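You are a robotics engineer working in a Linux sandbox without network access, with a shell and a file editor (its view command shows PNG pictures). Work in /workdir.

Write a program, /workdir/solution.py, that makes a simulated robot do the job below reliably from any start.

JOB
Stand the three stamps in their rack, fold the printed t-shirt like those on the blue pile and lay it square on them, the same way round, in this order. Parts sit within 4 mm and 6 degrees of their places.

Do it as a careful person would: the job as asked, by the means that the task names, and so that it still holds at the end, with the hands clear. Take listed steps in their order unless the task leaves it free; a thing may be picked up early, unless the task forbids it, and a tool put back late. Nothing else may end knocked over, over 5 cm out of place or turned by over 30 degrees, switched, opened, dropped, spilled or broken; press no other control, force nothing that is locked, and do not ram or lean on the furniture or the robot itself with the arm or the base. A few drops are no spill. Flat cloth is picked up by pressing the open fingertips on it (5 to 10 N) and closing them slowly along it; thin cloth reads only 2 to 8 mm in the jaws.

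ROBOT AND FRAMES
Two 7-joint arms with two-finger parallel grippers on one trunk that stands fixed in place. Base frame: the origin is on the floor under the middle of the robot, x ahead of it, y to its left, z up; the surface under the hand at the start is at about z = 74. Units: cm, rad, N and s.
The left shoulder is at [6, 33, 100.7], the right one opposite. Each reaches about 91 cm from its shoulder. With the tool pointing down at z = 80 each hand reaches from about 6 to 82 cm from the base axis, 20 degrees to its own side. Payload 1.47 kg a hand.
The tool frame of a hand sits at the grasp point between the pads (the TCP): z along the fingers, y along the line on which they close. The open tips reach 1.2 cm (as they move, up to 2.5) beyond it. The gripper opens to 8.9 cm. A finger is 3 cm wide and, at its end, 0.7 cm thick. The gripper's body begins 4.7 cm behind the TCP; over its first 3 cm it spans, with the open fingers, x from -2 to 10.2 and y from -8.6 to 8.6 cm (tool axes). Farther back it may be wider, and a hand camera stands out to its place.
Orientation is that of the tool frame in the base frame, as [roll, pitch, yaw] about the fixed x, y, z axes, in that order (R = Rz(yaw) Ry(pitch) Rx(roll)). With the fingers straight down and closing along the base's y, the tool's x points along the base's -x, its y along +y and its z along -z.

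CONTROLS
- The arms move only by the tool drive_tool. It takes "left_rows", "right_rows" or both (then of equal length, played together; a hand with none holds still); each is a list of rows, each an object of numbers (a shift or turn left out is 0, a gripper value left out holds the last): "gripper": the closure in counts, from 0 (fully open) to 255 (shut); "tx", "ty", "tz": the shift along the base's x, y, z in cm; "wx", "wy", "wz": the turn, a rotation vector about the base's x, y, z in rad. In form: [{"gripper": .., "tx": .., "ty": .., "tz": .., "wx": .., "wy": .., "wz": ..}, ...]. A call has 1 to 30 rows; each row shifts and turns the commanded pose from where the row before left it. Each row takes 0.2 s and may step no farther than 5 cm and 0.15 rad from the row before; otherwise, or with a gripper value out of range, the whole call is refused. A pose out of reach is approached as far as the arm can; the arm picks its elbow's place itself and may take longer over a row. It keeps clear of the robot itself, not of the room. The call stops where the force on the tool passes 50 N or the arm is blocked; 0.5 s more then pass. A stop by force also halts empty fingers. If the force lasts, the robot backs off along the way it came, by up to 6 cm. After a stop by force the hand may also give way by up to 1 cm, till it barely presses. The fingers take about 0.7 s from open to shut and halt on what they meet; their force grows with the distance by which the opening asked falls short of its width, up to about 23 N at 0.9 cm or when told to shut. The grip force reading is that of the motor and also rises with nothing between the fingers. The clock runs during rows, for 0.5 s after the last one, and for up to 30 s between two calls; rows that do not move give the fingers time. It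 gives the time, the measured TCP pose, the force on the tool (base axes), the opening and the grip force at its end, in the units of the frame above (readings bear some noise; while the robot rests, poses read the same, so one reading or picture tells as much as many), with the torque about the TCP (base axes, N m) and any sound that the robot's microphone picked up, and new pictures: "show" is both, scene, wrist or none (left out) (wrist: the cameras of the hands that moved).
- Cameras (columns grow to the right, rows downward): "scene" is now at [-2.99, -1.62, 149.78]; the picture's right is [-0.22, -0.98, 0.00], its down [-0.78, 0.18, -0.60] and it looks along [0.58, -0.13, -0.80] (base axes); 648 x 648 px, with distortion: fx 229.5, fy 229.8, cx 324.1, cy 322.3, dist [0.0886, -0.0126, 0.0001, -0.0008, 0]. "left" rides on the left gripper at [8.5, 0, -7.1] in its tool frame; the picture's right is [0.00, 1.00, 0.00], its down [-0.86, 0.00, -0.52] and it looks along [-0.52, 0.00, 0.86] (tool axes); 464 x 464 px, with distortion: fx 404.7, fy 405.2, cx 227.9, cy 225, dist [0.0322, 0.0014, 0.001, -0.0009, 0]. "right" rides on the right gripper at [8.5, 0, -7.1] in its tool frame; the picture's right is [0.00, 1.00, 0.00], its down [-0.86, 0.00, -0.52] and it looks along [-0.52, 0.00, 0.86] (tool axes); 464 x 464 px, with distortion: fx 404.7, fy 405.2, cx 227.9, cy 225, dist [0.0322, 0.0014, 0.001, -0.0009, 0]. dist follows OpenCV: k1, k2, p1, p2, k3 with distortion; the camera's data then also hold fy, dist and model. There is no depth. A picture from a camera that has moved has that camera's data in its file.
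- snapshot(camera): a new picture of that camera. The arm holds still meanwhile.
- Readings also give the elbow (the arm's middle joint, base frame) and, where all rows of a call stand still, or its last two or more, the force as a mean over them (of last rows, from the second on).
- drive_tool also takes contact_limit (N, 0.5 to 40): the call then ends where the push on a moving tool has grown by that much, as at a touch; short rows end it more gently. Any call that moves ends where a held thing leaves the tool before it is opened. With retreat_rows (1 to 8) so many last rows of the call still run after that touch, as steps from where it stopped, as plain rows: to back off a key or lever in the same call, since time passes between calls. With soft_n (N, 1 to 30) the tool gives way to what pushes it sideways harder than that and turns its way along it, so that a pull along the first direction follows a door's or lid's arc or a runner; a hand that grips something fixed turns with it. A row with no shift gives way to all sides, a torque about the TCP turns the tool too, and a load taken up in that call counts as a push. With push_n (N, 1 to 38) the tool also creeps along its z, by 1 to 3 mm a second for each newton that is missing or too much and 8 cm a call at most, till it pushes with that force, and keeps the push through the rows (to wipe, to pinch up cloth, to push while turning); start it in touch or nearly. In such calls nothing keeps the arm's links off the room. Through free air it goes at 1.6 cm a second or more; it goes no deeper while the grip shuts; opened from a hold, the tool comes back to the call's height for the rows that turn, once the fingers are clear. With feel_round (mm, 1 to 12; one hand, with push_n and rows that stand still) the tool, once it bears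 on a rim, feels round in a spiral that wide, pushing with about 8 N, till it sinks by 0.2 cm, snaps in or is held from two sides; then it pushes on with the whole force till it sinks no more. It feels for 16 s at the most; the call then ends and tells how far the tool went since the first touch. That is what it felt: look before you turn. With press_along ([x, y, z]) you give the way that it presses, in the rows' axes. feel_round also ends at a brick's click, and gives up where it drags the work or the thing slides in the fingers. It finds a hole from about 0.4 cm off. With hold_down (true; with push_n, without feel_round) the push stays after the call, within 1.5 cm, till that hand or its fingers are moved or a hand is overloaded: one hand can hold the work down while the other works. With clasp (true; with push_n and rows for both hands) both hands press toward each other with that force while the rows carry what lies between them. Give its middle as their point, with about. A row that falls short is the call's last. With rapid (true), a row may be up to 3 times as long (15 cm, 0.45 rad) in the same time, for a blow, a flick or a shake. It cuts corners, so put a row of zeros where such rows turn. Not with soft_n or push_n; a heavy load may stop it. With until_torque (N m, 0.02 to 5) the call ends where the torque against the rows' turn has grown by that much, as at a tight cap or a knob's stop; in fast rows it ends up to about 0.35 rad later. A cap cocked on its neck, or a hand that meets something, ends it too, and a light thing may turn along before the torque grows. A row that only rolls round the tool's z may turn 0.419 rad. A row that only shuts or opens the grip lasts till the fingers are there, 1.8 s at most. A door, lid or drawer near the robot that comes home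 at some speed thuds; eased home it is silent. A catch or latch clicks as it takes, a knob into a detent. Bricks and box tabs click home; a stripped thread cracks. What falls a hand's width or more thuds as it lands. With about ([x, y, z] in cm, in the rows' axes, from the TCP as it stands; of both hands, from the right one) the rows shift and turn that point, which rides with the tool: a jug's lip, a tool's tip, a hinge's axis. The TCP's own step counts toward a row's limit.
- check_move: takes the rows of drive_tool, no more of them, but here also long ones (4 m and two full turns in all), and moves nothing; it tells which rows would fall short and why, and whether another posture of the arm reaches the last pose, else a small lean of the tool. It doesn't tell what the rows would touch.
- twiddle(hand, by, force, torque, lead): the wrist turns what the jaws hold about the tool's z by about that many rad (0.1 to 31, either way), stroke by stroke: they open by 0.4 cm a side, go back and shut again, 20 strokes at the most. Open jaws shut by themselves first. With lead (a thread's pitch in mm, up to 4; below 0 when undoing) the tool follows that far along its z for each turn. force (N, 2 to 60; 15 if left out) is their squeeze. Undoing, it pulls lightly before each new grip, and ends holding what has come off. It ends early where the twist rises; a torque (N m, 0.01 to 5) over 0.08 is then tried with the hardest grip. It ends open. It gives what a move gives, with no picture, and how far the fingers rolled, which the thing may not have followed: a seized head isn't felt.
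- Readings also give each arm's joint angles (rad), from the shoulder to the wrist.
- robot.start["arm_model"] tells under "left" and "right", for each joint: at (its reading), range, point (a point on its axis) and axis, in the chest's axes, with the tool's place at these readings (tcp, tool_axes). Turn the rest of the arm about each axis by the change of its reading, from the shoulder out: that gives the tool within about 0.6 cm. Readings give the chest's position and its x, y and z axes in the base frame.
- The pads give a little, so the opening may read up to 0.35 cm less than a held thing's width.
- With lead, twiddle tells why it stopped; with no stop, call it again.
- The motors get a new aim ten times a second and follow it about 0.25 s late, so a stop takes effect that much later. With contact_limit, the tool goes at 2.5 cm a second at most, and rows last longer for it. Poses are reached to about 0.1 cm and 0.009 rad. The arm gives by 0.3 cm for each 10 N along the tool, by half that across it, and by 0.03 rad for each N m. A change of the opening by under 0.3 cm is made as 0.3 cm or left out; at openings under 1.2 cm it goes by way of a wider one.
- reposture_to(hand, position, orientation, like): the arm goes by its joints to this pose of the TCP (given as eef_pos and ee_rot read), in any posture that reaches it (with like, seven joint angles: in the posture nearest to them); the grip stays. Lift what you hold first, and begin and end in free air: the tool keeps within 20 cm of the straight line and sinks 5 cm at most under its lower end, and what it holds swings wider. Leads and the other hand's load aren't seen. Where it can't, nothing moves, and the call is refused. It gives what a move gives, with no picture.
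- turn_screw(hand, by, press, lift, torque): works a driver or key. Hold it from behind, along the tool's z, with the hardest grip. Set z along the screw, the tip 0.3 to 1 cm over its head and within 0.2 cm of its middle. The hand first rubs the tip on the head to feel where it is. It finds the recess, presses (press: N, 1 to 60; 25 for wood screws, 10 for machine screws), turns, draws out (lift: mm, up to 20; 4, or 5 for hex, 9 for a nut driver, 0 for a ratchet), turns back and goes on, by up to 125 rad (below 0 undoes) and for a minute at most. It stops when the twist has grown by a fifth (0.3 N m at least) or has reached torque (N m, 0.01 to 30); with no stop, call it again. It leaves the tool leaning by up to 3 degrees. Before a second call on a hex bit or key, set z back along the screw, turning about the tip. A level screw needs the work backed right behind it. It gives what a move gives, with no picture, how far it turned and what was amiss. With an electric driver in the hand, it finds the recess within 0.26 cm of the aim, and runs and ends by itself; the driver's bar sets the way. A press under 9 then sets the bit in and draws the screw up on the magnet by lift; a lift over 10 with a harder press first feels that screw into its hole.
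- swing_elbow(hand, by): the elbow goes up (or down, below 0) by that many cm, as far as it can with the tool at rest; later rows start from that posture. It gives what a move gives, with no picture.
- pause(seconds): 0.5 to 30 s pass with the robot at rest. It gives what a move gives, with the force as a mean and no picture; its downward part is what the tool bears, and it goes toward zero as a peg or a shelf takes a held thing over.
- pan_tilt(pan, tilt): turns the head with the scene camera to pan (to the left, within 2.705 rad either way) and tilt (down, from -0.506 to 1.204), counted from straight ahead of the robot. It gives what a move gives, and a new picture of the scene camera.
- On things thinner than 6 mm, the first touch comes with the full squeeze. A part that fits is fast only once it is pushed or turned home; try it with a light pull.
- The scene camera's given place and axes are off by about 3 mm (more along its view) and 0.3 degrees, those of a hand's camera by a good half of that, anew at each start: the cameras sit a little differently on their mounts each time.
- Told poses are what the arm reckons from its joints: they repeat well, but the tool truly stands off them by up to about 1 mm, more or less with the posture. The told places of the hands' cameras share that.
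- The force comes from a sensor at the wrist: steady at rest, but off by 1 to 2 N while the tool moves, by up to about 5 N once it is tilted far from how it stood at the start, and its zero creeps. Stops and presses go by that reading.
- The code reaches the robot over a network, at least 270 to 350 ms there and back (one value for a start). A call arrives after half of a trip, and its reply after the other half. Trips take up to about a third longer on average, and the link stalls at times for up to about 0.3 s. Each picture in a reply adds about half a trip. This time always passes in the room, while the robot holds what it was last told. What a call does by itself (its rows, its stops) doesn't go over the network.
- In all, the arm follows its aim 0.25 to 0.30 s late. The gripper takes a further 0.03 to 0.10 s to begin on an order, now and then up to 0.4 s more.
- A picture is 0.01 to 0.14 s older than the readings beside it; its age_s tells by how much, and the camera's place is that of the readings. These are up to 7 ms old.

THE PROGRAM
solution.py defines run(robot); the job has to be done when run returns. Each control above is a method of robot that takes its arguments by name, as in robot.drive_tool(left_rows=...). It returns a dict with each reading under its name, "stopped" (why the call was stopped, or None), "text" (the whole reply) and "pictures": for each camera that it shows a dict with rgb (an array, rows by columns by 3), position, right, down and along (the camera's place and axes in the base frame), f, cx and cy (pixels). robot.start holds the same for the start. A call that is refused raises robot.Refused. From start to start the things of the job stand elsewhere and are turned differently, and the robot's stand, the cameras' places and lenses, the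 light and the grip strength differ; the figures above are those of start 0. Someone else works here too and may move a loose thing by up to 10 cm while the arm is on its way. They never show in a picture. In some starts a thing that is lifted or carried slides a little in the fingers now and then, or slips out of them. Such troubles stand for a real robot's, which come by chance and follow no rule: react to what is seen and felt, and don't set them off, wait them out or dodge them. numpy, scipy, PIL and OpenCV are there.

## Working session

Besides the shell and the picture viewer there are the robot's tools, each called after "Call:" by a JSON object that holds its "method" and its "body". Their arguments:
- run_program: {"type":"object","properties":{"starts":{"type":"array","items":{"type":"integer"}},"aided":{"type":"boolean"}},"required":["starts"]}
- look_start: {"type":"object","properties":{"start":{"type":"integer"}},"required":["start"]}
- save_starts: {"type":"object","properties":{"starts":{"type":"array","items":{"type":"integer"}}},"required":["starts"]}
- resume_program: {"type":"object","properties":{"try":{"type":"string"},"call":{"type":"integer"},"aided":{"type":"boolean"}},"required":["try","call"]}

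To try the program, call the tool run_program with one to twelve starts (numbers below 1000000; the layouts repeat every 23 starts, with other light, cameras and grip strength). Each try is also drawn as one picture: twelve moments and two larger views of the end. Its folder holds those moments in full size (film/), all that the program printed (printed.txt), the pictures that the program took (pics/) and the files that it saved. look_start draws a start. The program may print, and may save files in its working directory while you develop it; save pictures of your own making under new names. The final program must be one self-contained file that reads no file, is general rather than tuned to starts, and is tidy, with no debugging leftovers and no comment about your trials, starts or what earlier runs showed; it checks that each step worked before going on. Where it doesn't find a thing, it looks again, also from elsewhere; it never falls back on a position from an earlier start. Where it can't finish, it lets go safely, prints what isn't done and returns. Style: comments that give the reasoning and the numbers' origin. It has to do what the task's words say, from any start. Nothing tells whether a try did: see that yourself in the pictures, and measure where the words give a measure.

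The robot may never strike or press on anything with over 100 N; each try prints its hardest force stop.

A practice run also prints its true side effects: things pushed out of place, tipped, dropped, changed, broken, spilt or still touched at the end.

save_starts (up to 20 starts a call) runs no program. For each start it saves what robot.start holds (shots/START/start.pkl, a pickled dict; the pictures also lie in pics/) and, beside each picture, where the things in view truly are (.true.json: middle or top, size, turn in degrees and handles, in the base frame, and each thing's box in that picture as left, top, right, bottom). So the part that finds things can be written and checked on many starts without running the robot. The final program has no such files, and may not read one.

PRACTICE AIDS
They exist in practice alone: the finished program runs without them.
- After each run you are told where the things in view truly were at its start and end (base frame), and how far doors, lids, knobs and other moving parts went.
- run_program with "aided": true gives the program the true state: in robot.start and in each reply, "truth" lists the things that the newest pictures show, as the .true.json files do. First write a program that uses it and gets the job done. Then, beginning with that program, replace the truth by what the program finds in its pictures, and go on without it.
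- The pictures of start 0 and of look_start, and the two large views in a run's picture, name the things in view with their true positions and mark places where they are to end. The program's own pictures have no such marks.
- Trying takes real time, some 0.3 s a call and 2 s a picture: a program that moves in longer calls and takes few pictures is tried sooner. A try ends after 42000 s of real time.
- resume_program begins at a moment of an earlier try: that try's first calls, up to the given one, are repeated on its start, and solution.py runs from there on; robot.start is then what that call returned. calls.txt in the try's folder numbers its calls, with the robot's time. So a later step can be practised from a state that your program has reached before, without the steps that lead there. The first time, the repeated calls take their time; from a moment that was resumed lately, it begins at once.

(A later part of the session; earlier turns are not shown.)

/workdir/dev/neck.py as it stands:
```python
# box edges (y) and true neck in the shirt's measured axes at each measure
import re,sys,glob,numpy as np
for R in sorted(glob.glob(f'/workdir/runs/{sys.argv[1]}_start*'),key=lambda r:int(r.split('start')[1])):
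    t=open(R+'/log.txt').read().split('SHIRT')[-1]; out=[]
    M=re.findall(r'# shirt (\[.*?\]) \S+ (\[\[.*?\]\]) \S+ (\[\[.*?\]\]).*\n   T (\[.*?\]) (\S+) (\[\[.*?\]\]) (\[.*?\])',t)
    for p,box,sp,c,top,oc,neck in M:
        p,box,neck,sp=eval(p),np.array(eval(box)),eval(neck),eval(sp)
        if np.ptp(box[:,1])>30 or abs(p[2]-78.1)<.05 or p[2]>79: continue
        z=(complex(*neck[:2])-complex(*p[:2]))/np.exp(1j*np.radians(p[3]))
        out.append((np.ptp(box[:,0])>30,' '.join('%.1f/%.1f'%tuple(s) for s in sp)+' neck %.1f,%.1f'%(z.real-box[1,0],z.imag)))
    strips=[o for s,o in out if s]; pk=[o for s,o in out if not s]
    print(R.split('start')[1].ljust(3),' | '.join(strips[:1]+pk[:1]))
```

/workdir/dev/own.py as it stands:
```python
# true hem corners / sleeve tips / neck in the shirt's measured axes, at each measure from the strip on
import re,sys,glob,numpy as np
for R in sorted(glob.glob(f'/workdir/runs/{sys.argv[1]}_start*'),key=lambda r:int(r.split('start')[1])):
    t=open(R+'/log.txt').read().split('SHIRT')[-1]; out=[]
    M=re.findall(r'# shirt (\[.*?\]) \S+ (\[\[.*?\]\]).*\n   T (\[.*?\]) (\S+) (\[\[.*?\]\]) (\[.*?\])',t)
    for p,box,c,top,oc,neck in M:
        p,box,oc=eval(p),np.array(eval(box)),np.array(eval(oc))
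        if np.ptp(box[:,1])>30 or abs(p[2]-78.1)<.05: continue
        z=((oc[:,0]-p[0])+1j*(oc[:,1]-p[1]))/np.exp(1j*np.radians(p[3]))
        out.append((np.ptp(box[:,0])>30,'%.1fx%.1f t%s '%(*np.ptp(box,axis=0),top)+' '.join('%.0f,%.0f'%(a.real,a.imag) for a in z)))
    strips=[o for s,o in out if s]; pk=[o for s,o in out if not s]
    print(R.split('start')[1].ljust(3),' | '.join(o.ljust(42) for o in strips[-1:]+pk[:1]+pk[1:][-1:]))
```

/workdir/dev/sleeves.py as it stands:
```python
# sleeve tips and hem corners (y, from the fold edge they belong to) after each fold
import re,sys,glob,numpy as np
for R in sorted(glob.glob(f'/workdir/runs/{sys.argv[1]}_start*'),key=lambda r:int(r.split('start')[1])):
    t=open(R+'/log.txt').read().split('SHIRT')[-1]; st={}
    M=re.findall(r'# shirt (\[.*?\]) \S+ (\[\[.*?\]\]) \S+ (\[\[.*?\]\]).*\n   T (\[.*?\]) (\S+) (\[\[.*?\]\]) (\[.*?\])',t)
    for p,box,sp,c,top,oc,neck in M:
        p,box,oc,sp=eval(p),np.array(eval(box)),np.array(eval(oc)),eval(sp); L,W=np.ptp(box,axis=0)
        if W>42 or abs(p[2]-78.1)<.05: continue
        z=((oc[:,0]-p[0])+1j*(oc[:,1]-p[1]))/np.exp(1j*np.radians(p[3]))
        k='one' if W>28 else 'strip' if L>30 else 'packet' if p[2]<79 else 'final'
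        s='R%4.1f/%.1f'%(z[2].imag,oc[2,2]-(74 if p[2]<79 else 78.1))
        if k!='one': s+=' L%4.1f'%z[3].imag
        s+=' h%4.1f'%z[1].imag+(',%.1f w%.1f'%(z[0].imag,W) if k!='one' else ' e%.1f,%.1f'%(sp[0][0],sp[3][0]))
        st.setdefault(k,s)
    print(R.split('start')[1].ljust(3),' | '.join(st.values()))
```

Call:
{"method": "run_program", "body": {"starts": [0,1,4,5,6,8,9,10,15,19,16,21], "aided": true}}

```text
start 0: the program ran to its end; ended at 464 s after 173 calls; force stops 0; side effects: none; picture: runs/017_start0/film.png
truly, at the start (base frame, cm): stamp rack middle [57.5, 13.5, 75.0], turned 180.0 degrees; carved stamp middle [41.9, 6.9, 76.3], turned 143.0 degrees; carved stamp middle [48.8, 26.9, 76.3], turned -168.0 degrees; carved stamp middle [47.8, 16.4, 76.3], turned 112.0 degrees; printed t-shirt middle [60.1, -20.0, 74.2], its own corners (two of the hem, then the upper outer ends) [[37.0, -3.3, 74.2], [37.0, -36.6, 74.2], [71.6, -45.2, 74.3], [71.6, 5.2, 74.3]], the middle of its top edge [80.4, -20.0, 74.2], 100% lying open
truly, at the end (base frame, cm): stamp rack middle [56.9, 14.0, 75.0], turned -179.0 degrees; carved stamp middle [56.9, 13.9, 77.3], turned -180.0 degrees; carved stamp middle [56.8, 20.1, 77.3], turned -179.0 degrees; carved stamp middle [57.0, 7.8, 77.3], turned -178.0 degrees; printed t-shirt middle [52.1, -60.2, 79.3], its own corners (two of the hem, then the upper outer ends) [[57.2, -56.9, 79.7], [58.6, -63.2, 79.0], [59.0, -57.6, 78.9], [56.9, -65.0, 79.6]], the middle of its top edge [65.0, -61.1, 78.3], 30% lying open; folded blue t-shirt middle [54.7, -59.0, 77.1], turned -92.0 degrees; folded blue t-shirt middle [55.7, -60.0, 75.0], turned -94.0 degrees

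start 1: the program ran to its end; ended at 453 s after 163 calls; force stops 0; side effects: none; picture: runs/017_start1/film.png
truly, at the start (base frame, cm): stamp rack middle [43.0, 39.3, 75.0], turned 146.0 degrees; carved stamp middle [45.3, 7.9, 76.3], turned -146.0 degrees; carved stamp middle [48.5, 17.3, 76.3], turned -104.0 degrees; carved stamp middle [62.3, 16.2, 76.3], turned -65.0 degrees; printed t-shirt middle [55.1, -15.0, 74.2], its own corners (two of the hem, then the upper outer ends) [[32.0, 1.7, 74.2], [32.0, -31.6, 74.2], [66.6, -40.2, 74.3], [66.6, 10.2, 74.3]], the middle of its top edge [75.4, -15.0, 74.2], 100% lying open
truly, at the end (base frame, cm): stamp rack middle [42.7, 39.4, 75.0], turned 146.0 degrees; carved stamp middle [39.3, 34.3, 77.3], turned -34.0 degrees; carved stamp middle [42.8, 39.4, 77.3], turned -34.0 degrees; carved stamp middle [46.3, 44.6, 77.3], turned -35.0 degrees; printed t-shirt middle [49.5, -53.5, 79.3], its own corners (two of the hem, then the upper outer ends) [[55.4, -50.5, 78.9], [56.2, -57.5, 78.9], [55.8, -52.1, 79.1], [54.3, -59.0, 79.9]], the middle of its top edge [62.4, -54.4, 78.4], 29% lying open; folded blue t-shirt middle [52.0, -52.9, 77.1], turned -94.0 degrees; folded blue t-shirt middle [53.0, -54.1, 75.0], turned -96.0 degrees

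start 4: the program ran to its end; ended at 511 s after 184 calls; force stops 0; side effects: none; picture: runs/017_start4/film.png
truly, at the start (base frame, cm): stamp rack middle [65.5, 29.1, 75.0], turned -174.0 degrees; carved stamp middle [44.8, 11.5, 76.3], turned 112.0 degrees; carved stamp middle [55.7, -0.6, 76.3], turned -89.0 degrees; carved stamp middle [48.2, 4.2, 76.3], turned -172.0 degrees; printed t-shirt middle [65.1, -25.0, 74.2], its own corners (two of the hem, then the upper outer ends) [[42.0, -8.3, 74.2], [42.0, -41.6, 74.2], [76.6, -50.2, 74.3], [76.6, 0.2, 74.3]], the middle of its top edge [85.4, -25.0, 74.2], 100% lying open
truly, at the end (base frame, cm): stamp rack middle [64.9, 29.6, 75.0], turned -174.0 degrees; carved stamp middle [65.0, 29.5, 77.3], turned -174.0 degrees; carved stamp middle [65.6, 23.5, 77.3], turned 7.0 degrees; carved stamp middle [64.2, 35.7, 77.3], turned -175.0 degrees; printed t-shirt middle [58.1, -68.6, 79.1], its own corners (two of the hem, then the upper outer ends) [[61.3, -62.9, 79.0], [66.4, -70.2, 78.7], [62.9, -62.9, 78.7], [63.5, -72.9, 79.6]], the middle of its top edge [71.2, -68.2, 78.3], 31% lying open; folded blue t-shirt middle [59.0, -66.2, 77.1], turned -74.0 degrees; folded blue t-shirt middle [60.6, -65.8, 75.0], turned -77.0 degrees

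start 5: the program ran to its end; ended at 559 s after 206 calls; force stops 0; side effects: none; picture: runs/017_start5/film.png
truly, at the start (base frame, cm): stamp rack middle [73.0, 28.8, 75.0], turned 97.0 degrees; carved stamp middle [49.8, 31.0, 76.3], turned -42.0 degrees; carved stamp middle [47.8, 14.5, 76.3], turned -64.0 degrees; carved stamp middle [58.1, 35.7, 76.3], turned -4.0 degrees; printed t-shirt middle [65.1, -10.0, 74.2], its own corners (two of the hem, then the upper outer ends) [[42.0, 6.7, 74.2], [42.0, -26.6, 74.2], [76.6, -35.2, 74.3], [76.6, 15.2, 74.3]], the middle of its top edge [85.4, -10.0, 74.2], 100% lying open
truly, at the end (base frame, cm): stamp rack middle [72.3, 29.3, 75.0], turned 97.0 degrees; carved stamp middle [78.5, 30.0, 77.3], turned -83.0 degrees; carved stamp middle [72.4, 29.2, 77.3], turned -83.0 degrees; carved stamp middle [66.2, 28.5, 77.3], turned -83.0 degrees; printed t-shirt middle [53.3, -44.3, 79.6], its own corners (two of the hem, then the upper outer ends) [[60.0, -35.3, 79.8], [56.0, -47.8, 80.0], [59.0, -40.6, 79.8], [56.8, -51.1, 80.2]], the middle of its top edge [65.4, -46.2, 78.3], 29% lying open; folded blue t-shirt middle [56.0, -43.9, 77.1], turned -99.0 degrees; folded blue t-shirt middle [56.8, -45.4, 75.0], turned -102.0 degrees

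start 6: the program ran to its end; ended at 505 s after 188 calls; force stops 0; side effects: none; picture: runs/017_start6/film.png
truly, at the start (base frame, cm): stamp rack middle [71.0, 27.4, 75.0], turned -111.0 degrees; carved stamp middle [70.2, 15.3, 76.3], turned 98.0 degrees; carved stamp middle [57.0, 2.0, 76.3], turned -91.0 degrees; carved stamp middle [51.9, 19.0, 76.3], turned -20.0 degrees; printed t-shirt middle [65.1, -20.0, 74.2], its own corners (two of the hem, then the upper outer ends) [[42.0, -3.3, 74.2], [42.0, -36.6, 74.2], [76.6, -45.2, 74.3], [76.6, 5.2, 74.3]], the middle of its top edge [85.4, -20.0, 74.2], 100% lying open
truly, at the end (base frame, cm): stamp rack middle [70.4, 27.1, 75.0], turned -110.0 degrees; carved stamp middle [70.5, 27.1, 77.3], turned 69.0 degrees; carved stamp middle [76.4, 25.0, 77.3], turned -110.0 degrees; carved stamp middle [64.7, 29.2, 77.3], turned 70.0 degrees; printed t-shirt middle [58.2, -59.3, 79.3], its own corners (two of the hem, then the upper outer ends) [[65.4, -55.6, 79.2], [64.4, -64.3, 79.1], [64.7, -56.5, 79.1], [63.4, -64.0, 79.6]], the middle of its top edge [71.0, -59.9, 78.3], 31% lying open; folded blue t-shirt middle [59.7, -58.2, 77.1], turned -93.0 degrees; folded blue t-shirt middle [60.7, -59.4, 75.0], turned -95.0 degrees

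start 8: the program ran to its end; ended at 446 s after 173 calls; force stops 0; side effects: none; picture: runs/017_start8/film.png
truly, at the start (base frame, cm): stamp rack middle [45.6, 27.4, 75.0], turned -86.0 degrees; carved stamp middle [43.1, 6.3, 76.3], turned 58.0 degrees; carved stamp middle [40.4, 15.7, 76.3], turned -69.0 degrees; carved stamp middle [60.0, 15.8, 76.3], turned 151.0 degrees; printed t-shirt middle [55.1, -20.0, 74.2], its own corners (two of the hem, then the upper outer ends) [[32.0, -3.3, 74.2], [32.0, -36.6, 74.2], [66.6, -45.2, 74.3], [66.6, 5.2, 74.3]], the middle of its top edge [75.4, -20.0, 74.2], 100% lying open
truly, at the end (base frame, cm): stamp rack middle [45.2, 27.6, 75.0], turned -86.0 degrees; carved stamp middle [39.1, 27.2, 77.3], turned 94.0 degrees; carved stamp middle [45.3, 27.6, 77.3], turned -86.0 degrees; carved stamp middle [51.5, 27.9, 77.3], turned 93.0 degrees; printed t-shirt middle [45.4, -54.6, 79.7], its own corners (two of the hem, then the upper outer ends) [[52.6, -49.4, 79.8], [45.5, -57.5, 79.6], [52.8, -54.9, 78.5], [48.3, -58.8, 81.4]], the middle of its top edge [56.3, -59.1, 78.3], 28% lying open; folded blue t-shirt middle [45.8, -54.4, 77.1], turned -95.0 degrees; folded blue t-shirt middle [47.2, -55.9, 75.0], turned -96.0 degrees

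start 9: the program ran to its end; ended at 474 s after 172 calls; force stops 0; side effects: none; picture: runs/017_start9/film.png
truly, at the start (base frame, cm): stamp rack middle [62.5, 24.0, 75.0], turned 95.0 degrees; carved stamp middle [47.7, 0.7, 76.3], turned -170.0 degrees; carved stamp middle [70.3, 9.9, 76.3], turned -106.0 degrees; carved stamp middle [46.3, 25.6, 76.3], turned -16.0 degrees; printed t-shirt middle [65.1, -20.0, 74.2], its own corners (two of the hem, then the upper outer ends) [[42.0, -3.3, 74.2], [42.0, -36.6, 74.2], [76.6, -45.2, 74.3], [76.6, 5.2, 74.3]], the middle of its top edge [85.4, -20.0, 74.2], 100% lying open
truly, at the end (base frame, cm): stamp rack middle [62.0, 24.3, 75.0], turned 94.0 degrees; carved stamp middle [55.8, 23.9, 77.3], turned -85.0 degrees; carved stamp middle [68.2, 24.7, 77.3], turned -86.0 degrees; carved stamp middle [62.1, 24.4, 77.3], turned -85.0 degrees; printed t-shirt middle [52.7, -58.0, 79.3], its own corners (two of the hem, then the upper outer ends) [[57.2, -52.5, 79.3], [60.2, -60.7, 78.9], [57.8, -53.6, 79.0], [58.9, -61.1, 80.1]], the middle of its top edge [64.9, -56.1, 78.3], 31% lying open; folded blue t-shirt middle [54.4, -56.4, 77.1], turned -77.0 degrees; folded blue t-shirt middle [55.7, -56.3, 75.0], turned -80.0 degrees

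start 10: the program ran to its end; ended at 467 s after 197 calls; force stops 0; side effects: ts shirt on the floor; picture: runs/017_start10/film.png
truly, at the start (base frame, cm): stamp rack middle [59.4, 32.5, 75.0], turned 93.0 degrees; carved stamp middle [55.1, 8.2, 76.3], turned -180.0 degrees; carved stamp middle [63.7, 22.2, 76.3], turned -40.0 degrees; carved stamp middle [44.8, 16.0, 76.3], turned -17.0 degrees; printed t-shirt middle [60.1, -15.0, 74.2], its own corners (two of the hem, then the upper outer ends) [[37.0, 1.7, 74.2], [37.0, -31.6, 74.2], [71.6, -40.2, 74.3], [71.6, 10.2, 74.3]], the middle of its top edge [80.4, -15.0, 74.2], 100% lying open
truly, at the end (base frame, cm): stamp rack middle [59.2, 32.7, 75.0], turned 93.0 degrees; carved stamp middle [53.1, 32.4, 77.3], turned -86.0 degrees; carved stamp middle [65.4, 32.9, 77.3], turned -88.0 degrees; carved stamp middle [59.3, 32.6, 77.3], turned 93.0 degrees; printed t-shirt middle [31.6, -4.3, 1.9], its own corners (two of the hem, then the upper outer ends) [[27.8, 2.2, 2.5], [33.6, -10.8, 2.4], [26.6, -0.4, 4.9], [27.8, -8.8, 1.3]], the middle of its top edge [24.2, -5.3, 3.1], 23% lying open; folded blue t-shirt middle [50.3, -52.8, 77.1], turned -85.0 degrees; folded blue t-shirt middle [51.6, -53.3, 75.0], turned -88.0 degrees

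start 15: the program ran to its end; ended at 466 s after 173 calls; force stops 0; side effects: none; picture: runs/017_start15/film.png
truly, at the start (base frame, cm): stamp rack middle [61.3, 36.8, 75.0], turned -164.0 degrees; carved stamp middle [40.1, 34.1, 76.3], turned -171.0 degrees; carved stamp middle [52.4, 12.5, 76.3], turned -74.0 degrees; carved stamp middle [33.6, 12.1, 76.3], turned -55.0 degrees; printed t-shirt middle [55.1, -10.0, 74.2], its own corners (two of the hem, then the upper outer ends) [[32.0, 6.7, 74.2], [32.0, -26.6, 74.2], [66.6, -35.2, 74.3], [66.6, 15.2, 74.3]], the middle of its top edge [75.4, -10.0, 74.2], 100% lying open
truly, at the end (base frame, cm): stamp rack middle [60.8, 37.0, 75.0], turned -164.0 degrees; carved stamp middle [59.1, 42.9, 77.3], turned -164.0 degrees; carved stamp middle [60.8, 36.9, 77.3], turned 16.0 degrees; carved stamp middle [62.6, 31.0, 77.3], turned 17.0 degrees; printed t-shirt middle [43.4, -51.3, 79.2], its own corners (two of the hem, then the upper outer ends) [[49.8, -42.6, 78.6], [52.3, -57.4, 78.7], [46.2, -47.1, 78.7], [47.9, -53.9, 79.1]], the middle of its top edge [55.7, -47.9, 78.3], 32% lying open; folded blue t-shirt middle [44.6, -49.4, 77.1], turned -74.0 degrees; folded blue t-shirt middle [46.0, -49.3, 75.0], turned -77.0 degrees

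start 19: the program ran to its end; ended at 605 s after 244 calls; force stops 0; side effects: ts shirt on the floor; picture: runs/017_start19/film.png
truly, at the start (base frame, cm): stamp rack middle [60.5, 28.7, 75.0], turned 131.0 degrees; carved stamp middle [49.3, 2.3, 76.3], turned 140.0 degrees; carved stamp middle [71.6, 10.0, 76.3], turned -158.0 degrees; carved stamp middle [67.9, -2.6, 76.3], turned 103.0 degrees; printed t-shirt middle [70.1, -25.0, 74.2], its own corners (two of the hem, then the upper outer ends) [[47.0, -8.3, 74.2], [47.0, -41.6, 74.2], [81.6, -50.2, 74.3], [81.6, 0.2, 74.3]], the middle of its top edge [90.4, -25.0, 74.2], 100% lying open
truly, at the end (base frame, cm): stamp rack middle [59.5, 28.5, 75.0], turned 131.0 degrees; carved stamp middle [59.5, 28.6, 77.3], turned 131.0 degrees; carved stamp middle [54.9, 24.5, 77.3], turned 131.0 degrees; carved stamp middle [64.2, 32.6, 77.3], turned 130.0 degrees; printed t-shirt middle [49.7, -7.2, 1.8], its own corners (two of the hem, then the upper outer ends) [[53.7, 3.8, 3.8], [61.8, -10.5, 2.8], [53.4, -8.4, 0.6], [49.9, -8.8, 1.5]], the middle of its top edge [39.7, -6.4, 0.2], 30% lying open; folded blue t-shirt middle [67.8, -65.5, 77.1], turned -102.0 degrees; folded blue t-shirt middle [68.6, -66.8, 75.0], turned -104.0 degrees

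start 16: the program ran to its end; ended at 390 s after 151 calls; force stops 0; side effects: none; picture: runs/017_start16/film.png
truly, at the start (base frame, cm): stamp rack middle [68.9, 18.3, 75.0], turned 54.0 degrees; carved stamp middle [49.3, 23.2, 76.3], turned 99.0 degrees; carved stamp middle [41.3, 29.0, 76.3], turned 113.0 degrees; carved stamp middle [42.4, 15.2, 76.3], turned -172.0 degrees; printed t-shirt middle [60.1, -20.0, 74.2], its own corners (two of the hem, then the upper outer ends) [[37.0, -3.3, 74.2], [37.0, -36.6, 74.2], [71.6, -45.2, 74.3], [71.6, 5.2, 74.3]], the middle of its top edge [80.4, -20.0, 74.2], 100% lying open
truly, at the end (base frame, cm): stamp rack middle [68.5, 18.3, 75.0], turned 54.0 degrees; carved stamp middle [73.6, 14.7, 77.3], turned 55.0 degrees; carved stamp middle [68.6, 18.2, 77.3], turned 54.0 degrees; carved stamp middle [63.6, 21.9, 77.3], turned -127.0 degrees; printed t-shirt middle [48.1, -61.8, 79.3], its own corners (two of the hem, then the upper outer ends) [[54.2, -55.2, 79.1], [56.9, -62.0, 79.1], [51.9, -57.4, 78.6], [55.4, -62.8, 79.6]], the middle of its top edge [59.5, -57.9, 78.3], 29% lying open; folded blue t-shirt middle [50.1, -60.8, 77.1], turned -74.0 degrees; folded blue t-shirt middle [51.4, -60.7, 75.0], turned -76.0 degrees

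start 21: the program ran to its end; ended at 392 s after 150 calls; force stops 0; side effects: none; picture: runs/017_start21/film.png
truly, at the start (base frame, cm): stamp rack middle [59.5, 24.6, 75.0], turned -109.0 degrees; carved stamp middle [37.7, 18.2, 76.3], turned 138.0 degrees; carved stamp middle [66.5, 11.3, 76.3], turned -49.0 degrees; carved stamp middle [39.8, 5.5, 76.3], turned 179.0 degrees; printed t-shirt middle [60.1, -20.0, 74.2], its own corners (two of the hem, then the upper outer ends) [[37.0, -3.3, 74.2], [37.0, -36.6, 74.2], [71.6, -45.2, 74.3], [71.6, 5.2, 74.3]], the middle of its top edge [80.4, -20.0, 74.2], 100% lying open
truly, at the end (base frame, cm): stamp rack middle [59.2, 24.3, 75.0], turned -108.0 degrees; carved stamp middle [59.3, 24.2, 77.3], turned 71.0 degrees; carved stamp middle [65.2, 22.4, 77.3], turned -108.0 degrees; carved stamp middle [53.4, 26.2, 77.3], turned -109.0 degrees; printed t-shirt middle [50.0, -57.9, 79.2], its own corners (two of the hem, then the upper outer ends) [[59.6, -52.7, 79.1], [59.5, -62.3, 79.0], [54.0, -54.4, 78.9], [55.0, -61.5, 79.5]], the middle of its top edge [61.3, -57.8, 78.3], 29% lying open; folded blue t-shirt middle [51.4, -56.3, 77.1], turned -84.0 degrees; folded blue t-shirt middle [52.8, -56.7, 75.0], turned -87.0 degrees
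```

```bash
cd /workdir/dev; python own.py 017; python sleeves.py 017; grep -H "t-shirt\|Looking\|TROUBLE\|Error" ../runs/017_*/log.txt | cut -c1-220
```

```text
0   35.0x19.0 t77.0 -10,3 -11,-4 7,3 6,-5      | 23.5x19.2 t77.6 6,3 8,-4 8,3 6,-5          | 24.2x19.9 t81.6 7,3 9,-3 9,3 7,-5         
1   36.4x18.9 t78.1 -14,5 -12,-3 6,3 7,-5      | 24.2x18.6 t77.6 6,4 8,-3 7,3 7,-5          | 24.5x18.7 t81.9 7,4 9,-3 8,2 7,-5         
4   36.2x19.2 t76.9 -12,6 -12,-2 6,6 6,-4      | 20.0x20.2 t77.4 5,6 9,-2 7,6 6,-4          | 24.2x21.2 t82.0 6,7 10,-1 8,6 7,-4        
5   34.5x18.5 t78.0 -9,3 -12,-4 6,5 7,-6       | 23.5x18.6 t78.1 -6,4 5,-3 5,5 6,-6         | 23.5x20.0 t82.1 7,10 5,-3 7,5 6,-6        
6   35.0x19.8 t76.8 -11,3 -11,-5 6,3 7,-5      | 23.7x19.4 t76.9 8,3 8,-5 7,3 7,-5          | 24.3x20.0 t81.6 9,4 8,-5 8,3 7,-5         
8   36.1x20.2 t77.4 -11,8 -12,-1 7,4 6,-3      | 23.2x20.6 t78.0 6,9 3,-2 9,3 6,-2          | 23.2x20.3 t82.2 9,8 3,-1 10,3 6,-2        
9   34.8x19.0 t78.3 -12,4 -11,-4 5,4 7,-5      | 22.0x19.8 t77.7 6,5 7,-4 6,3 6,-4          | 23.8x20.7 t81.6 8,5 9,-3 8,4 8,-3         
10  36.2x18.8 t77.1 -12,2 -13,-4 7,-1 7,-4     | 19.8x18.6 t77.0 7,2 6,-5 7,-1 5,-4        
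15  35.0x20.6 t77.4 -10,7 -12,-7 6,3 5,-3      | 22.2x20.7 t77.1 10,7 7,-8 5,3 5,-4         | 24.1x21.1 t81.7 10,7 9,-8 6,3 6,-4        
16  43.7x18.1 t76.1 -27,4 -27,-2 6,2 7,-5      | 23.6x20.0 t77.0 11,4 11,-3 8,3 10,-3       | 24.0x20.3 t81.4 11,5 12,-2 8,4 10,-3      
19  35.8x19.6 t77.3 -11,4 -11,-5 7,3 7,-6     
21  43.8x19.1 t76.3 -28,4 -28,-4 6,5 7,-5      | 22.1x20.2 t77.4 6,4 6,-5 7,3 8,-4          | 22.4x20.5 t81.5 13,5 13,-4 8,4 9,-4       
0   R 4.7/0.2 h-2.6 e-8.6,-8.5 | R 3.2/0.1 L-5.1 h-3.4,3.1 w18.2 | R 2.9/0.6 L-4.7 h-3.8,3.1 w19.2 | R 2.8/0.8 L-4.7 h-2.8,3.4 w19.9
1   R 3.7/0.1 h-2.6 e-8.7,-8.7 | R 3.4/0.1 L-4.7 h-2.6,3.4 w18.1 | R 2.7/0.5 L-5.0 h-3.5,3.8 w18.6 | R 2.0/1.0 L-5.0 h-3.3,3.6 w18.7
4   R 5.5/0.1 h-2.9 e-8.0,-7.9 | R 5.6/0.1 L-4.4 h-2.7,5.2 w19.2 | R 5.7/0.7 L-4.2 h-2.3,6.1 w20.2 | R 6.4/0.6 L-3.6 h-1.3,6.6 w21.2
5   R 5.3/0.1 h-4.9 e-8.8,-8.9 | R 5.5/0.1 L-5.5 h-5.2,3.1 w18.3 | R 4.5/0.2 L-5.9 h-2.6,4.0 w18.6 | R 4.6/1.7 L-6.1 h-3.0,10.0 w20.0
6   R 4.1/0.7 h-3.3 e-8.8,-8.7 | R 3.0/0.1 L-5.0 h-4.7,3.2 w19.2 | R 2.9/1.5 L-4.8 h-5.1,3.4 w19.4 | R 2.9/1.0 L-4.6 h-4.9,3.9 w20.0
8   R 4.5/0.1 h-0.4 e-7.1,-7.3 | R 4.2/0.1 L-2.3 h-0.7,6.6 w19.0 | R 3.1/0.2 L-2.0 h-1.5,8.5 w20.6 | R 2.9/0.4 L-1.8 h-1.1,8.2 w20.3
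9   R 4.2/0.1 h-3.4 e-9.0,-9.0 | R 3.6/0.1 L-4.8 h-3.4,3.4 w18.4 | R 3.2/1.0 L-4.3 h-4.2,4.7 w19.8 | R 4.2/0.9 L-3.4 h-3.2,5.4 w20.7
10  R 1.6/0.1 h-2.3 e-8.3,-8.5 | R 0.5/0.1 L-3.8 h-3.4,2.7 w18.4 | R-0.8/0.1 L-4.3 h-4.7,2.4 w18.6
15  R 4.8/0.1 h-5.4 e-8.7,-8.7 | R 3.3/0.1 L-3.4 h-7.0,4.4 w19.2 | R 2.8/0.5 L-3.9 h-8.0,6.6 w20.7 | R 3.4/0.6 L-3.6 h-8.2,6.8 w21.1
16  R 3.1/0.1 h-2.7 e-8.9,-8.7 | R 2.7/0.1 L-4.8 h-2.3,3.6 w18.0 | R 2.9/0.8 L-3.0 h-2.7,4.4 w20.0 | R 3.6/0.5 L-2.6 h-2.3,5.0 w20.3
19  R 5.0/0.1 h-3.2 e-8.9,-9.2 | R 3.4/0.1 L-5.5 h-4.7,2.8 w19.4
21  R 5.6/0.1 h-2.8 e-8.7,-8.9 | R 4.8/0.1 L-5.3 h-4.1,3.8 w19.0 | R 3.0/1.6 L-3.9 h-4.7,4.3 w20.2 | R 3.6/0.8 L-3.5 h-4.4,5.2 w20.5
../runs/017_start0/log.txt:The t-shirt lies on the pile, with its edges up to 1.8 cm and its size 1.3 cm beyond the pile's, turned by 1 degrees.
../runs/017_start1/log.txt:The t-shirt lies on the pile, with its edges up to 1.3 cm and its size 1.6 cm beyond the pile's, turned by 1 degrees.
../runs/017_start10/log.txt:Looking again, as something was moved.
../runs/017_start10/log.txt:Looking again, as the t-shirt or the pile was not found.
../runs/017_start10/log.txt:Looking again, as the t-shirt or the pile was not found.
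../runs/017_start10/log.txt:Looking again, as the t-shirt or the pile was not found.
../runs/017_start10/log.txt:Looking again, as the t-shirt or the pile was not found.
../runs/017_start10/log.txt:Looking again, as the t-shirt or the pile was not found.
../runs/017_start10/log.txt:Looking again, as the t-shirt or the pile was not found.
../runs/017_start10/log.txt:    raise Trouble("the t-shirt could not be folded")
../runs/017_start10/log.txt:<run_path>.Trouble: the t-shirt could not be folded
../runs/017_start15/log.txt:The t-shirt lies on the pile, with its edges up to 2.5 cm and its size 2.3 cm beyond the pile's, turned by 0 degrees.
../runs/017_start16/log.txt:The t-shirt lies on the pile, with its edges up to 1.6 cm and its size 1.4 cm beyond the pile's, turned by 2 degrees.
../runs/017_start19/log.txt:Looking again, as a shirt is not where it should be.
../runs/017_start19/log.txt:Looking again, as the t-shirt or the pile was not found.
../runs/017_start19/log.txt:Looking again, as the t-shirt or the pile was not found.
../runs/017_start19/log.txt:Looking again, as the t-shirt or the pile was not found.
../runs/017_start19/log.txt:Looking again, as the t-shirt or the pile was not found.
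../runs/017_start19/log.txt:Looking again, as the t-shirt or the pile was not found.
../runs/017_start19/log.txt:Looking again, as the t-shirt or the pile was not found.
../runs/017_start19/log.txt:Looking again, as the t-shirt or the pile was not found.
../runs/017_start19/log.txt:    raise Trouble("the t-shirt could not be folded")
../runs/017_start19/log.txt:<run_path>.Trouble: the t-shirt could not be folded
../runs/017_start21/log.txt:    raise Trouble(f"the t-shirt is not neat on the pile, with {report}")
../runs/017_start21/log.txt:<run_path>.Trouble: the t-shirt is not neat on the pile, with its edges up to 2.5 cm and its size 1.6 cm beyond the pile's, turned by 5 degrees
../runs/017_start4/log.txt:    raise Trouble(f"the t-shirt is not neat on the pile, with {report}")
../runs/017_start4/log.txt:<run_path>.Trouble: the t-shirt is not neat on the pile, with its edges up to 3.0 cm and its size 2.3 cm beyond the pile's, turned by 7 degrees
../runs/017_start5/log.txt:The t-shirt lies on the pile, with its edges up to 1.1 cm and its size 1.1 cm beyond the pile's, turned by 1 degrees.
../runs/017_start6/log.txt:The t-shirt lies on the pile, with its edges up to 1.9 cm and its size 1.4 cm beyond the pile's, turned by 1 degrees.
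../runs/017_start8/log.txt:    raise Trouble(f"the t-shirt is not neat on the pile, with {report}")
../runs/017_start8/log.txt:<run_path>.Trouble: the t-shirt is not neat on the pile, with its edges up to 1.7 cm and its size 1.4 cm beyond the pile's, turned by 10 degrees
../runs/017_start9/log.txt:The t-shirt lies on the pile, with its edges up to 2.2 cm and its size 1.8 cm beyond the pile's, turned by 4 degrees.
```

```bash
cd /workdir/dev; for s in 10 19; do echo == $s; sed -n '/STRIP/,$p' ../runs/017_start$s/log.txt | sed -e 's/ e\[[^]]*\] j\[[^]]*\]//g' | cut -c1-230 | head -60; done
```

```text
== 10
STRIP
   # move [5.0, -2.0, 40.0] [0.0, 0.0, 0.0, 0.0, 0.0, 0.0, 0.0, 0.0]
   # goal [64.17, -12.7, 75.0, -18.0] 15.19 0.0
@92 [248|1462] repos r:[58.66, -15.94, 88.3] F[0.3, 0.4, 0.1] w8.88 
@93 [249|1463] drive r:[58.66, -15.95, 88.3] F[0.4, 0.3, 0.3] w8.48 
@94 [252|1464] repos l:[48.1, 8.04, 88.26] F[-0.1, 0.0, 0.2] w2.2 
@95 [253|1466] drive l:[48.08, 8.02, 88.3] F[-0.4, -0.1, 0.6] w8.48 
@96 [256|1486] drive l:[48.02, 1.06, 76.56] F[-0.2, -0.1, 0.2] w8.48 r:[58.63, -15.92, 76.59] F[-0.2, 0.6, 0.7] w8.48 scene 
   # strange 0.0
@97 [259|1598] drive l:[48.01, -7.56, 75.84] F[-0.3, 1.0, 4.0] w8.56 r:[67.03, -13.63, 75.92] F[-1.0, -0.5, 4.0] w8.56 
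@98 [261|1630] drive l:[48.0, -7.42, 89.79] F[-0.2, -0.3, -0.1] w8.48 r:[67.06, -13.64, 89.87] F[0.5, 0.1, 0.1] w8.48 
@99 [264|1632] repos l:[36.0, 36.0, 115.97] F[-0.4, -0.3, 0.3] w8.48 
@100 [268|1634] repos r:[58.99, -17.2, 120.31] F[0.2, 0.7, 0.1] w8.48 
@101 snapshot right 
   # shirt [64.29, -12.61, 75.0, -18.25] 763.47 [[-27.82, -9.33], [15.88, 9.1]] 0.15 [[-9.28, 9.01], [-9.26, 9.03], [-9.29, 8.74], [-9.11, 8.6], [-8.97, 8.63]]
   T [59.9, -11.6, 74.7] 76.4 [[38.9, -1.4, 74.2], [37.4, -7.6, 74.1], [70.0, -15.7, 74.1], [69.7, -18.5, 74.6]] [78.6, -17.9, 74.3] 0.53 {}
@102 [274|1639] repos r:[43.8, -13.0, 88.94] F[0.4, 0.3, 0.1] w8.48 
@103 [276|1640] drive r:[43.78, -12.94, 89.0] F[0.3, 0.8, 0.0] w4.48 
@104 [281|1644] repos l:[48.04, 6.74, 89.02] F[-0.4, 0.0, 0.6] w8.48 
@105 [282|1645] drive l:[48.03, 6.72, 89.01] F[0.0, 0.3, 0.4] w4.48 
@106 [284|1655] drive l:[47.92, -0.28, 77.26] F[-0.1, 0.0, 0.1] w4.48 r:[43.85, -13.04, 77.31] F[0.1, 0.8, 0.1] w4.48 scene 
   # strange 0.0
@107 [288|1738] drive l:[48.13, -0.49, 76.99] F[-0.7, -0.8, 7.5] w0.76 r:[44.04, -12.86, 76.94] F[0.2, 1.5, 5.9] w0.72 
@108 [294|1873] drive l:[44.46, 1.0, 77.84] F[-0.7, -2.3, 0.5] w0.72 r:[40.22, -12.04, 77.87] F[0.8, 1.2, 0.2] w0.64 
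@109 [297|1905] drive l:[45.14, 7.0, 91.97] F[-0.2, -0.2, 0.2] w2.84 r:[37.3, -17.09, 92.08] F[0.4, 0.5, -0.1] w2.76 
@110 [303|1909] repos l:[36.0, 36.01, 115.97] F[-0.1, -0.3, 0.2] w2.84 
@111 [304|1910] drive r:[37.28, -17.07, 92.08] F[0.5, 0.5, 0.0] w8.88 
@112 [309|1913] repos r:[57.3, -16.65, 120.19] F[0.0, 0.6, 0.3] w8.88 
@113 snapshot right 
   # shirt [60.52, -11.27, 75.0, -17.75] 630.75 [[-20.15, -9.34], [16.1, 9.41]] 2.01 [[-9.24, 8.68], [-9.05, 8.66], [-8.85, 8.96]]
   T [57.4, -10.7, 74.9] 77.1 [[49.9, -5.3, 74.2], [46.9, -11.2, 74.5], [66.5, -14.3, 74.1], [66.1, -17.1, 74.6]] [75.1, -16.2, 74.3] 0.43 {}
@114 [314|1917] repos r:[51.95, -10.62, 108.49] F[0.6, 0.5, 0.4] w8.88 
@115 snapshot right 
STEREO [58.6, -10.62, 75.0, -17.75]
@116 [316|1919] drive r:[52.01, -5.63, 108.52] F[0.3, 0.5, 0.2] w8.88 right 
@117 [318|1921] drive r:[51.87, -15.66, 108.5] F[0.4, 0.6, 0.4] w8.88 right 
@118 [320|1923] drive r:[46.96, -10.56, 108.5] F[0.6, 0.3, 0.0] w8.88 right 
HALF
@119 [323|1925] repos r:[51.62, -15.57, 88.66] F[0.1, 0.1, 0.4] w8.88 
@120 [325|1926] drive r:[51.61, -15.55, 88.64] F[0.6, 0.2, 0.0] w6.0 
@121 [330|1929] repos l:[55.56, 3.91, 88.64] F[-0.3, 0.0, 0.4] w2.84 
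@122 [332|1931] drive l:[55.57, 3.91, 88.66] F[-0.7, 0.2, 0.3] w6.04 
@123 [334|1942] drive l:[55.57, -3.11, 76.93] F[-0.5, 0.1, 0.4] w6.04 r:[51.54, -15.62, 76.93] F[0.3, 0.3, 0.6] w6.0 scene 
   # strange 0.0
@124 [339|2046] drive l:[55.7, -3.22, 76.97] F[-0.8, -0.3, 7.1] w0.84 r:[51.68, -15.55, 76.93] F[-0.6, 0.5, 6.7] w0.72 
@125 [344|2176] drive l:[29.84, 5.36, 78.3] F[-0.4, -0.6, 0.2] w0.76 r:[25.8, -7.45, 78.36] F[0.5, 1.1, 0.5] w0.72 
@126 [347|2229] drive l:[28.91, 11.74, 91.97] F[0.0, -0.1, 0.2] w2.76 r:[21.18, -12.17, 92.04] F[0.6, 0.6, 0.6] w2.8 
@127 [352|2243] repos l:[36.02, 35.97, 116.03] F[0.0, -0.3, 0.1] w2.76 
@128 [354|2245] drive r:[21.18, -12.17, 92.04] F[0.5, 0.4, 0.5] w8.88 
@129 [357|2247] repos r:[34.11, -3.96, 107.57] F[0.1, 0.0, 0.0] w8.88 
@130 snapshot right 
   # shirt [33.12, -2.78, 76.0, -12.5] 299.69 [[-5.58, -9.66], [14.26, 8.93]] 2.75 [[-6.71, 8.91], [-9.66, 8.54], [-9.21, 8.41]]
   T [34.3, -3.4, 73.3] 77.0 [[40.1, -1.9, 75.0], [38.2, -8.7, 74.6], [39.7, -5.1, 74.1], [37.3, -8.1, 75.3]] [45.9, -6.0, 74.3] 0.24 {}
@131 [359|2249] repos r:[30.65, -4.06, 100.49] F[0.3, 0.4, 0.5] w8.88 
@132 snapshot right 
STEREO [37.28, -4.07, 76.0, -12.5]
@133 [362|2251] drive r:[30.66, 0.94, 100.54] F[0.3, 0.6, 0.1] w8.88 right 
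@134 [364|2253] drive r:[30.65, -9.07, 100.42] F[0.3, 0.8, 0.3] w8.88 right 
@135 [366|2254] drive r:[25.63, -4.05, 100.56] F[0.3, 0.1, 0.6] w8.88 right 
PACKET
== 19
STRIP
   # move [6.0, 1.0, 60.0] [0.0, 0.0, 0.0, 0.0, 0.0, 0.0, 0.0, 0.0]
   # goal [69.69, -10.5, 75.0, -18.75] 38.41 3.24
@132 [370|1722] repos r:[60.46, -17.76, 88.28] F[0.0, 0.0, 0.0] w8.89 
@133 [372|1723] drive r:[60.47, -17.75, 88.3] F[0.0, -0.1, 0.1] w8.47 
@134 [374|1725] repos l:[56.56, 8.82, 88.3] F[-0.6, -0.6, 0.6] w2.17 
@135 [376|1726] drive l:[56.56, 8.86, 88.32] F[-0.3, -0.7, 0.4] w8.55 
@136 [378|1738] drive l:[56.7, 1.84, 76.55] F[-0.6, -0.6, 0.7] w8.55 r:[60.51, -17.74, 76.56] F[0.1, -0.1, 0.5] w8.47 scene 
   # strange 0.0
@137 [382|1822] drive l:[53.67, -4.95, 75.8] F[-0.6, 0.7, 4.2] w8.59 r:[72.49, -11.45, 76.03] F[-1.1, -0.8, 3.6] w8.55 
@138 [384|1847] drive l:[53.59, -5.02, 89.88] F[-0.2, -0.7, 0.5] w8.51 r:[70.07, -12.23, 89.81] F[0.4, 0.2, 0.7] w8.47 
@139 [388|1849] repos l:[35.95, 36.05, 115.96] F[-0.4, -0.5, 0.4] w8.51 
@140 [391|1851] repos r:[60.84, -16.35, 119.63] F[0.0, 0.3, -0.5] w8.47 
@141 snapshot right 
   # shirt [69.72, -10.28, 75.0, -19.5] 805.64 [[-27.83, -10.62], [15.95, 8.99]] 0.23 [[-10.49, 8.92], [-10.46, 8.52], [-10.56, 8.37], [-10.27, 8.45], [-10.22, 8.55]]
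   T [65.1, -9.6, 74.6] 76.1 [[44.7, 2.1, 74.2], [42.4, -5.8, 74.1], [76.8, -9.6, 74.1], [73.8, -17.8, 74.5]] [83.9, -15.6, 74.2] 0.56 {}
   # move [0.0, -1.0, 10.0] [0.0, 0.0, 0.0, 0.0, 0.0, 0.0, 0.0, 0.0]
   # goal [69.94, -10.43, 75.0, -9.5] 3.16 2.28
@142 [395|1855] repos r:[70.57, -11.65, 88.27] F[-0.1, -0.1, 0.1] w8.47 
@143 [399|1857] repos l:[53.73, 2.38, 88.33] F[-0.3, -0.9, 0.3] w8.51 
@144 [401|1865] drive l:[53.63, -4.56, 76.51] F[-0.3, -0.4, 0.4] w8.51 r:[72.15, -11.03, 76.63] F[0.2, 0.0, 0.3] w8.47 scene 
   # strange 0.0
@145 [404|1925] drive l:[53.29, -7.63, 75.78] F[-0.4, 0.6, 4.0] w8.59 r:[72.38, -10.9, 76.05] F[-0.8, 0.1, 4.1] w8.55 
@146 [407|1950] drive l:[53.18, -7.7, 89.74] F[-0.1, -0.5, 0.1] w8.51 r:[70.11, -11.64, 89.61] F[0.1, -0.1, 0.0] w8.47 
@147 [410|1953] repos l:[35.96, 36.02, 116.02] F[-0.4, -0.7, 0.6] w8.51 
@148 [413|1955] repos r:[60.99, -16.46, 119.6] F[0.0, 0.0, -0.3] w8.47 
@149 snapshot right 
   # shirt [69.94, -10.47, 75.0, -10.25] 804.58 [[-27.83, -10.63], [15.91, 8.91]] 0.03 [[-10.45, 8.81], [-10.5, 8.54], [-10.63, 8.36], [-10.26, 8.5], [-10.24, 8.5]]
   T [65.2, -10.6, 74.6] 76.1 [[43.2, -2.4, 74.2], [42.3, -10.6, 74.1], [76.8, -8.6, 74.1], [75.2, -17.3, 74.5]] [84.8, -13.5, 74.2] 0.55 {}
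   # move [0.0, -1.0, 5.0] [0.0, 0.0, 0.0, 0.0, 0.0, 0.0, 0.0, 0.0]
   # goal [70.0, -11.03, 75.0, -5.25] 2.37 2.05
@150 [420|1960] repos r:[49.99, -14.97, 88.97] F[0.1, -0.1, 0.2] w8.47 
@151 [422|1961] drive r:[49.99, -14.97, 88.97] F[0.0, -0.1, 0.2] w4.48 
@152 [427|1965] repos l:[52.52, 6.08, 88.99] F[-0.3, -0.4, -0.1] w8.51 
@153 [429|1966] drive l:[52.53, 6.1, 89.0] F[-0.3, -0.7, 0.3] w4.52 
@154 [431|1973] drive l:[52.49, -0.93, 77.38] F[-0.1, -0.7, 0.8] w4.52 r:[49.98, -14.99, 77.28] F[-0.3, -0.1, 0.1] w4.48 scene 
   # strange 0.0
@155 [440|2191] drive l:[52.64, -1.08, 76.93] F[-0.3, 0.0, 7.1] w0.76 r:[50.23, -14.86, 76.94] F[-0.1, 0.6, 7.4] w0.8 
@156 [445|2298] drive l:[48.97, -0.08, 77.75] F[0.9, -0.3, 0.6] w0.68 r:[46.25, -14.45, 77.77] F[0.4, 1.6, -0.9] w0.72 
@157 [448|2325] drive l:[48.59, 5.8, 92.08] F[-0.5, -0.2, 0.4] w2.77 r:[44.03, -20.02, 92.06] F[-0.1, 0.3, 0.0] w2.81 
@158 [453|2328] repos l:[36.03, 36.02, 115.99] F[-0.4, -0.3, 0.5] w2.77 
@159 [454|2329] drive r:[44.03, -20.02, 92.16] F[-0.1, -0.1, 0.2] w8.89 
@160 [459|2333] repos r:[62.82, -14.94, 120.27] F[-0.2, 0.0, -0.3] w8.89 
@161 snapshot right 
   # shirt [66.15, -10.5, 75.0, -11.5] 649.89 [[-19.66, -10.49], [16.14, 9.13]] 1.86 [[-10.38, 8.42], [-10.26, 8.54], [-10.04, 8.59]]
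   T [62.8, -10.7, 74.8] 77.3 [[56.5, -4.9, 74.5], [54.2, -13.1, 74.4], [73.2, -8.8, 74.1], [71.4, -17.4, 74.5]] [81.1, -13.7, 74.2] 0.45 {}
@162 [463|2336] repos r:[57.64, -10.75, 108.54] F[0.5, 1.1, -0.5] w8.89 
@163 snapshot right 
STEREO [64.29, -10.81, 75.0, -11.5]
@164 [465|2339] drive r:[57.65, -5.85, 108.54] F[0.1, 0.8, -0.9] w8.89 right 
@165 [467|2341] drive r:[57.63, -15.69, 108.54] F[0.2, 1.1, -0.7] w8.89 right 
@166 [469|2342] drive r:[52.63, -10.81, 108.58] F[0.0, 0.9, -0.8] w8.89 right 
HALF
@167 [472|2344] repos r:[57.51, -16.9, 88.9] F[-0.1, -0.3, -0.1] w8.89 
@168 [473|2345] drive r:[57.52, -16.88, 88.92] F[-0.1, 0.0, 0.1] w5.02 
@169 [478|2348] repos l:[60.32, 3.83, 88.91] F[-0.4, -0.5, 0.5] w2.77 
@170 [480|2350] drive l:[60.32, 3.86, 88.93] F[-0.4, -0.5, 0.3] w4.98 
@171 [482|2360] drive l:[60.37, -3.2, 77.2] F[0.1, -0.3, 0.6] w5.02 r:[57.51, -16.92, 77.15] F[-0.2, 0.1, 0.3] w5.02 scene 
   # strange 0.0
@172 [491|2543] drive l:[60.59, -3.29, 76.94] F[0.7, -0.6, 7.0] w0.72 r:[57.76, -16.85, 76.92] F[-0.1, -0.1, 7.2] w0.8 
```

```bash
cd /workdir/dev; python st.py 017 0,1,4,5,6,8,9,15,16,21 2 8; cp a.png final017.png; python neck.py 017; python ev.py 017 | cut -c1-150
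```

```text
0   -8.8/9.0 -9.0/8.7 -9.0/8.7 -8.7/8.7 -8.6/8.7 neck -0.8,-0.1 | -9.1/9.1 -9.7/9.2 -9.6/9.1 neck -1.2,-0.1
1   -8.7/9.4 -8.7/9.3 -8.7/9.2 -8.6/9.2 -8.5/9.1 neck -0.5,0.3 | -8.9/9.3 -8.8/9.5 -8.7/8.8 neck -1.1,0.1
4   -8.8/10.2 -8.4/9.9 -8.4/9.5 -8.2/9.3 -8.0/9.2 neck -1.1,0.0 | -8.0/10.8 -8.6/11.0 -9.2/8.9 neck -0.9,-0.4
5   -9.1/8.7 -8.8/8.9 -8.9/8.9 -8.9/8.8 -9.0/8.8 neck -0.8,0.4 | -9.1/9.1 -8.8/8.7 -8.9/8.4 neck -1.2,-0.1
6   -9.9/9.2 -9.5/9.2 -9.3/9.1 -9.4/8.9 -9.4/8.7 neck -0.7,-0.1 | -9.5/9.0 -9.9/9.2 -10.1/9.2 neck -1.2,0.5
8   -8.3/10.5 -8.2/10.7 -8.1/10.4 -8.0/10.3 -8.1/10.4 neck -0.8,0.3 | -8.1/11.4 -8.7/11.8 -8.7/10.8 neck -1.3,0.4
9   -9.0/9.1 -9.1/9.1 -9.1/9.1 -9.2/9.1 -9.0/9.2 neck -0.8,0.1 | -7.7/9.3 -9.9/9.8 -9.8/9.1 neck -0.9,-0.1
10  -9.3/9.0 -9.2/9.0 -9.3/8.7 -9.0/8.6 -8.8/8.7 neck -0.6,-0.1 | -6.7/8.9 -9.7/8.5 -9.2/8.4 neck -1.1,-0.4
15  -9.9/9.2 -9.5/9.2 -9.3/9.1 -9.5/9.1 -9.3/9.0 neck -1.0,0.1 | -9.4/9.8 -10.4/9.7 -10.5/9.4 neck -1.5,-1.2
16  -8.7/9.2 -8.7/9.2 -8.6/9.2 -8.5/8.9 -8.6/9.1 neck -1.1,0.2 | -8.9/9.2 -9.1/9.7 -9.4/10.5 neck -1.1,0.3
19  -10.3/8.8 -10.3/8.6 -10.5/8.5 -10.2/8.6 -10.0/8.7 neck -0.8,0.2
21  -9.6/9.3 -9.3/9.1 -9.4/8.9 -9.3/8.9 -9.1/9.0 neck -1.0,0.1 | -9.6/9.2 -10.0/9.5 -10.0/9.9 neck -1.0,0.1
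0: |@6 h.17.18.22 onrack(0.0) sp(0.83,0.74) dn(-0.03) onrack(0.0) sp(0.85,0.67) dn(-0.01) |@34 h.54.52.67 onrack(0.0) sp(0.81,0.7) onrack(0.12) sp(0.8
1: |@6 h.11.18.19 onrack(0.0) sp(0.86,0.65) dn(-0.01) onrack(0.0) sp(0.83,0.64) dn(0.01) |@34 h.54.56.57 onrack(0.0) sp(0.86,0.63) dn(0.02) |@48 h.53.
4: |@6 h.23.17.18 onrack(0.0) sp(0.85,0.72) dn(0.03) onrack(0.0) sp(0.86,0.73) onrack(0.05) sp(0.85,0.73) dn(0.0) |@45 h.65.62.62 onrack(0.0) sp(0.83,
5: |@6 h.13.21.2 onrack(0.0) sp(0.81,0.67) dn(0.0) onrack(0.0) sp(0.79,0.69) pocket(0.44) LEFT onrack(0.89) seize(4.61) |@45 h.4.49.45 onrack(0.43) sp
6: |@6 h.15.2.19 onrack(0.0) sp(0.82,0.73) dn(0.0) onrack(0.0) sp(0.83,0.69) dn(0.01) |@34 h.53.58.65 onrack(0.0) sp(0.82,0.71) slid(-14.0) onrack(0.2
8: |@6 h.19.2.19 onrack(0.0) sp(0.83,0.66) dn(0.04) onrack(0.0) sp(0.84,0.69) dn(0.03) |@34 h.54.51.53 onrack(0.0) sp(0.83,0.67) dn(-0.01) |@48 h.51.5
9: |@6 h.12.2.22 onrack(0.0) sp(0.86,0.67) dn(0.01) onrack(0.0) sp(0.86,0.65) dn(-0.0) |@34 h.53.54.6 onrack(0.0) sp(0.87,0.7) dn(-0.01) |@48 h.53.58.
10: |@6 h.2.19.21 onrack(0.0) sp(0.89,0.67) dn(0.02) onrack(0.0) sp(0.87,0.69) dn(0.01) |@34 h.6.58.58 onrack(0.0) sp(0.88,0.67) dn(0.02) |@48 h.59.48
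15: |@6 h.23.13.22 onrack(0.0) sp(0.87,0.72) dn(0.0) onrack(0.0) sp(0.85,0.73) dn(0.02) |@34 h.59.55.57 onrack(0.0) sp(0.86,0.71) dn(0.01) |@48 h.54.5
16: |@6 h.13.19.2 onrack(0.0) sp(0.83,0.74) dn(0.05) onrack(0.0) sp(0.82,0.73) dn(0.07) |@34 h.63.66.76 onrack(0.0) sp(0.8,0.73) dn(0.06) |@48 h.66.7.
19: |@6 h.14.22.18 onrack(0.0) sp(0.8,0.66) dn(-0.04) onrack(0.0) sp(0.85,0.63) dn(-0.0) |@34 h.57.5.58 onrack(0.0) sp(0.84,0.65) onrack(0.04) sp(0.85
21: |@6 h.13.23.19 onrack(0.0) sp(0.83,0.68) dn(-0.02) onrack(0.0) sp(0.84,0.68) dn(-0.03) |@34 h.59.61.61 onrack(0.0) sp(0.82,0.7) dn(0.0) |@48 h.59.
```

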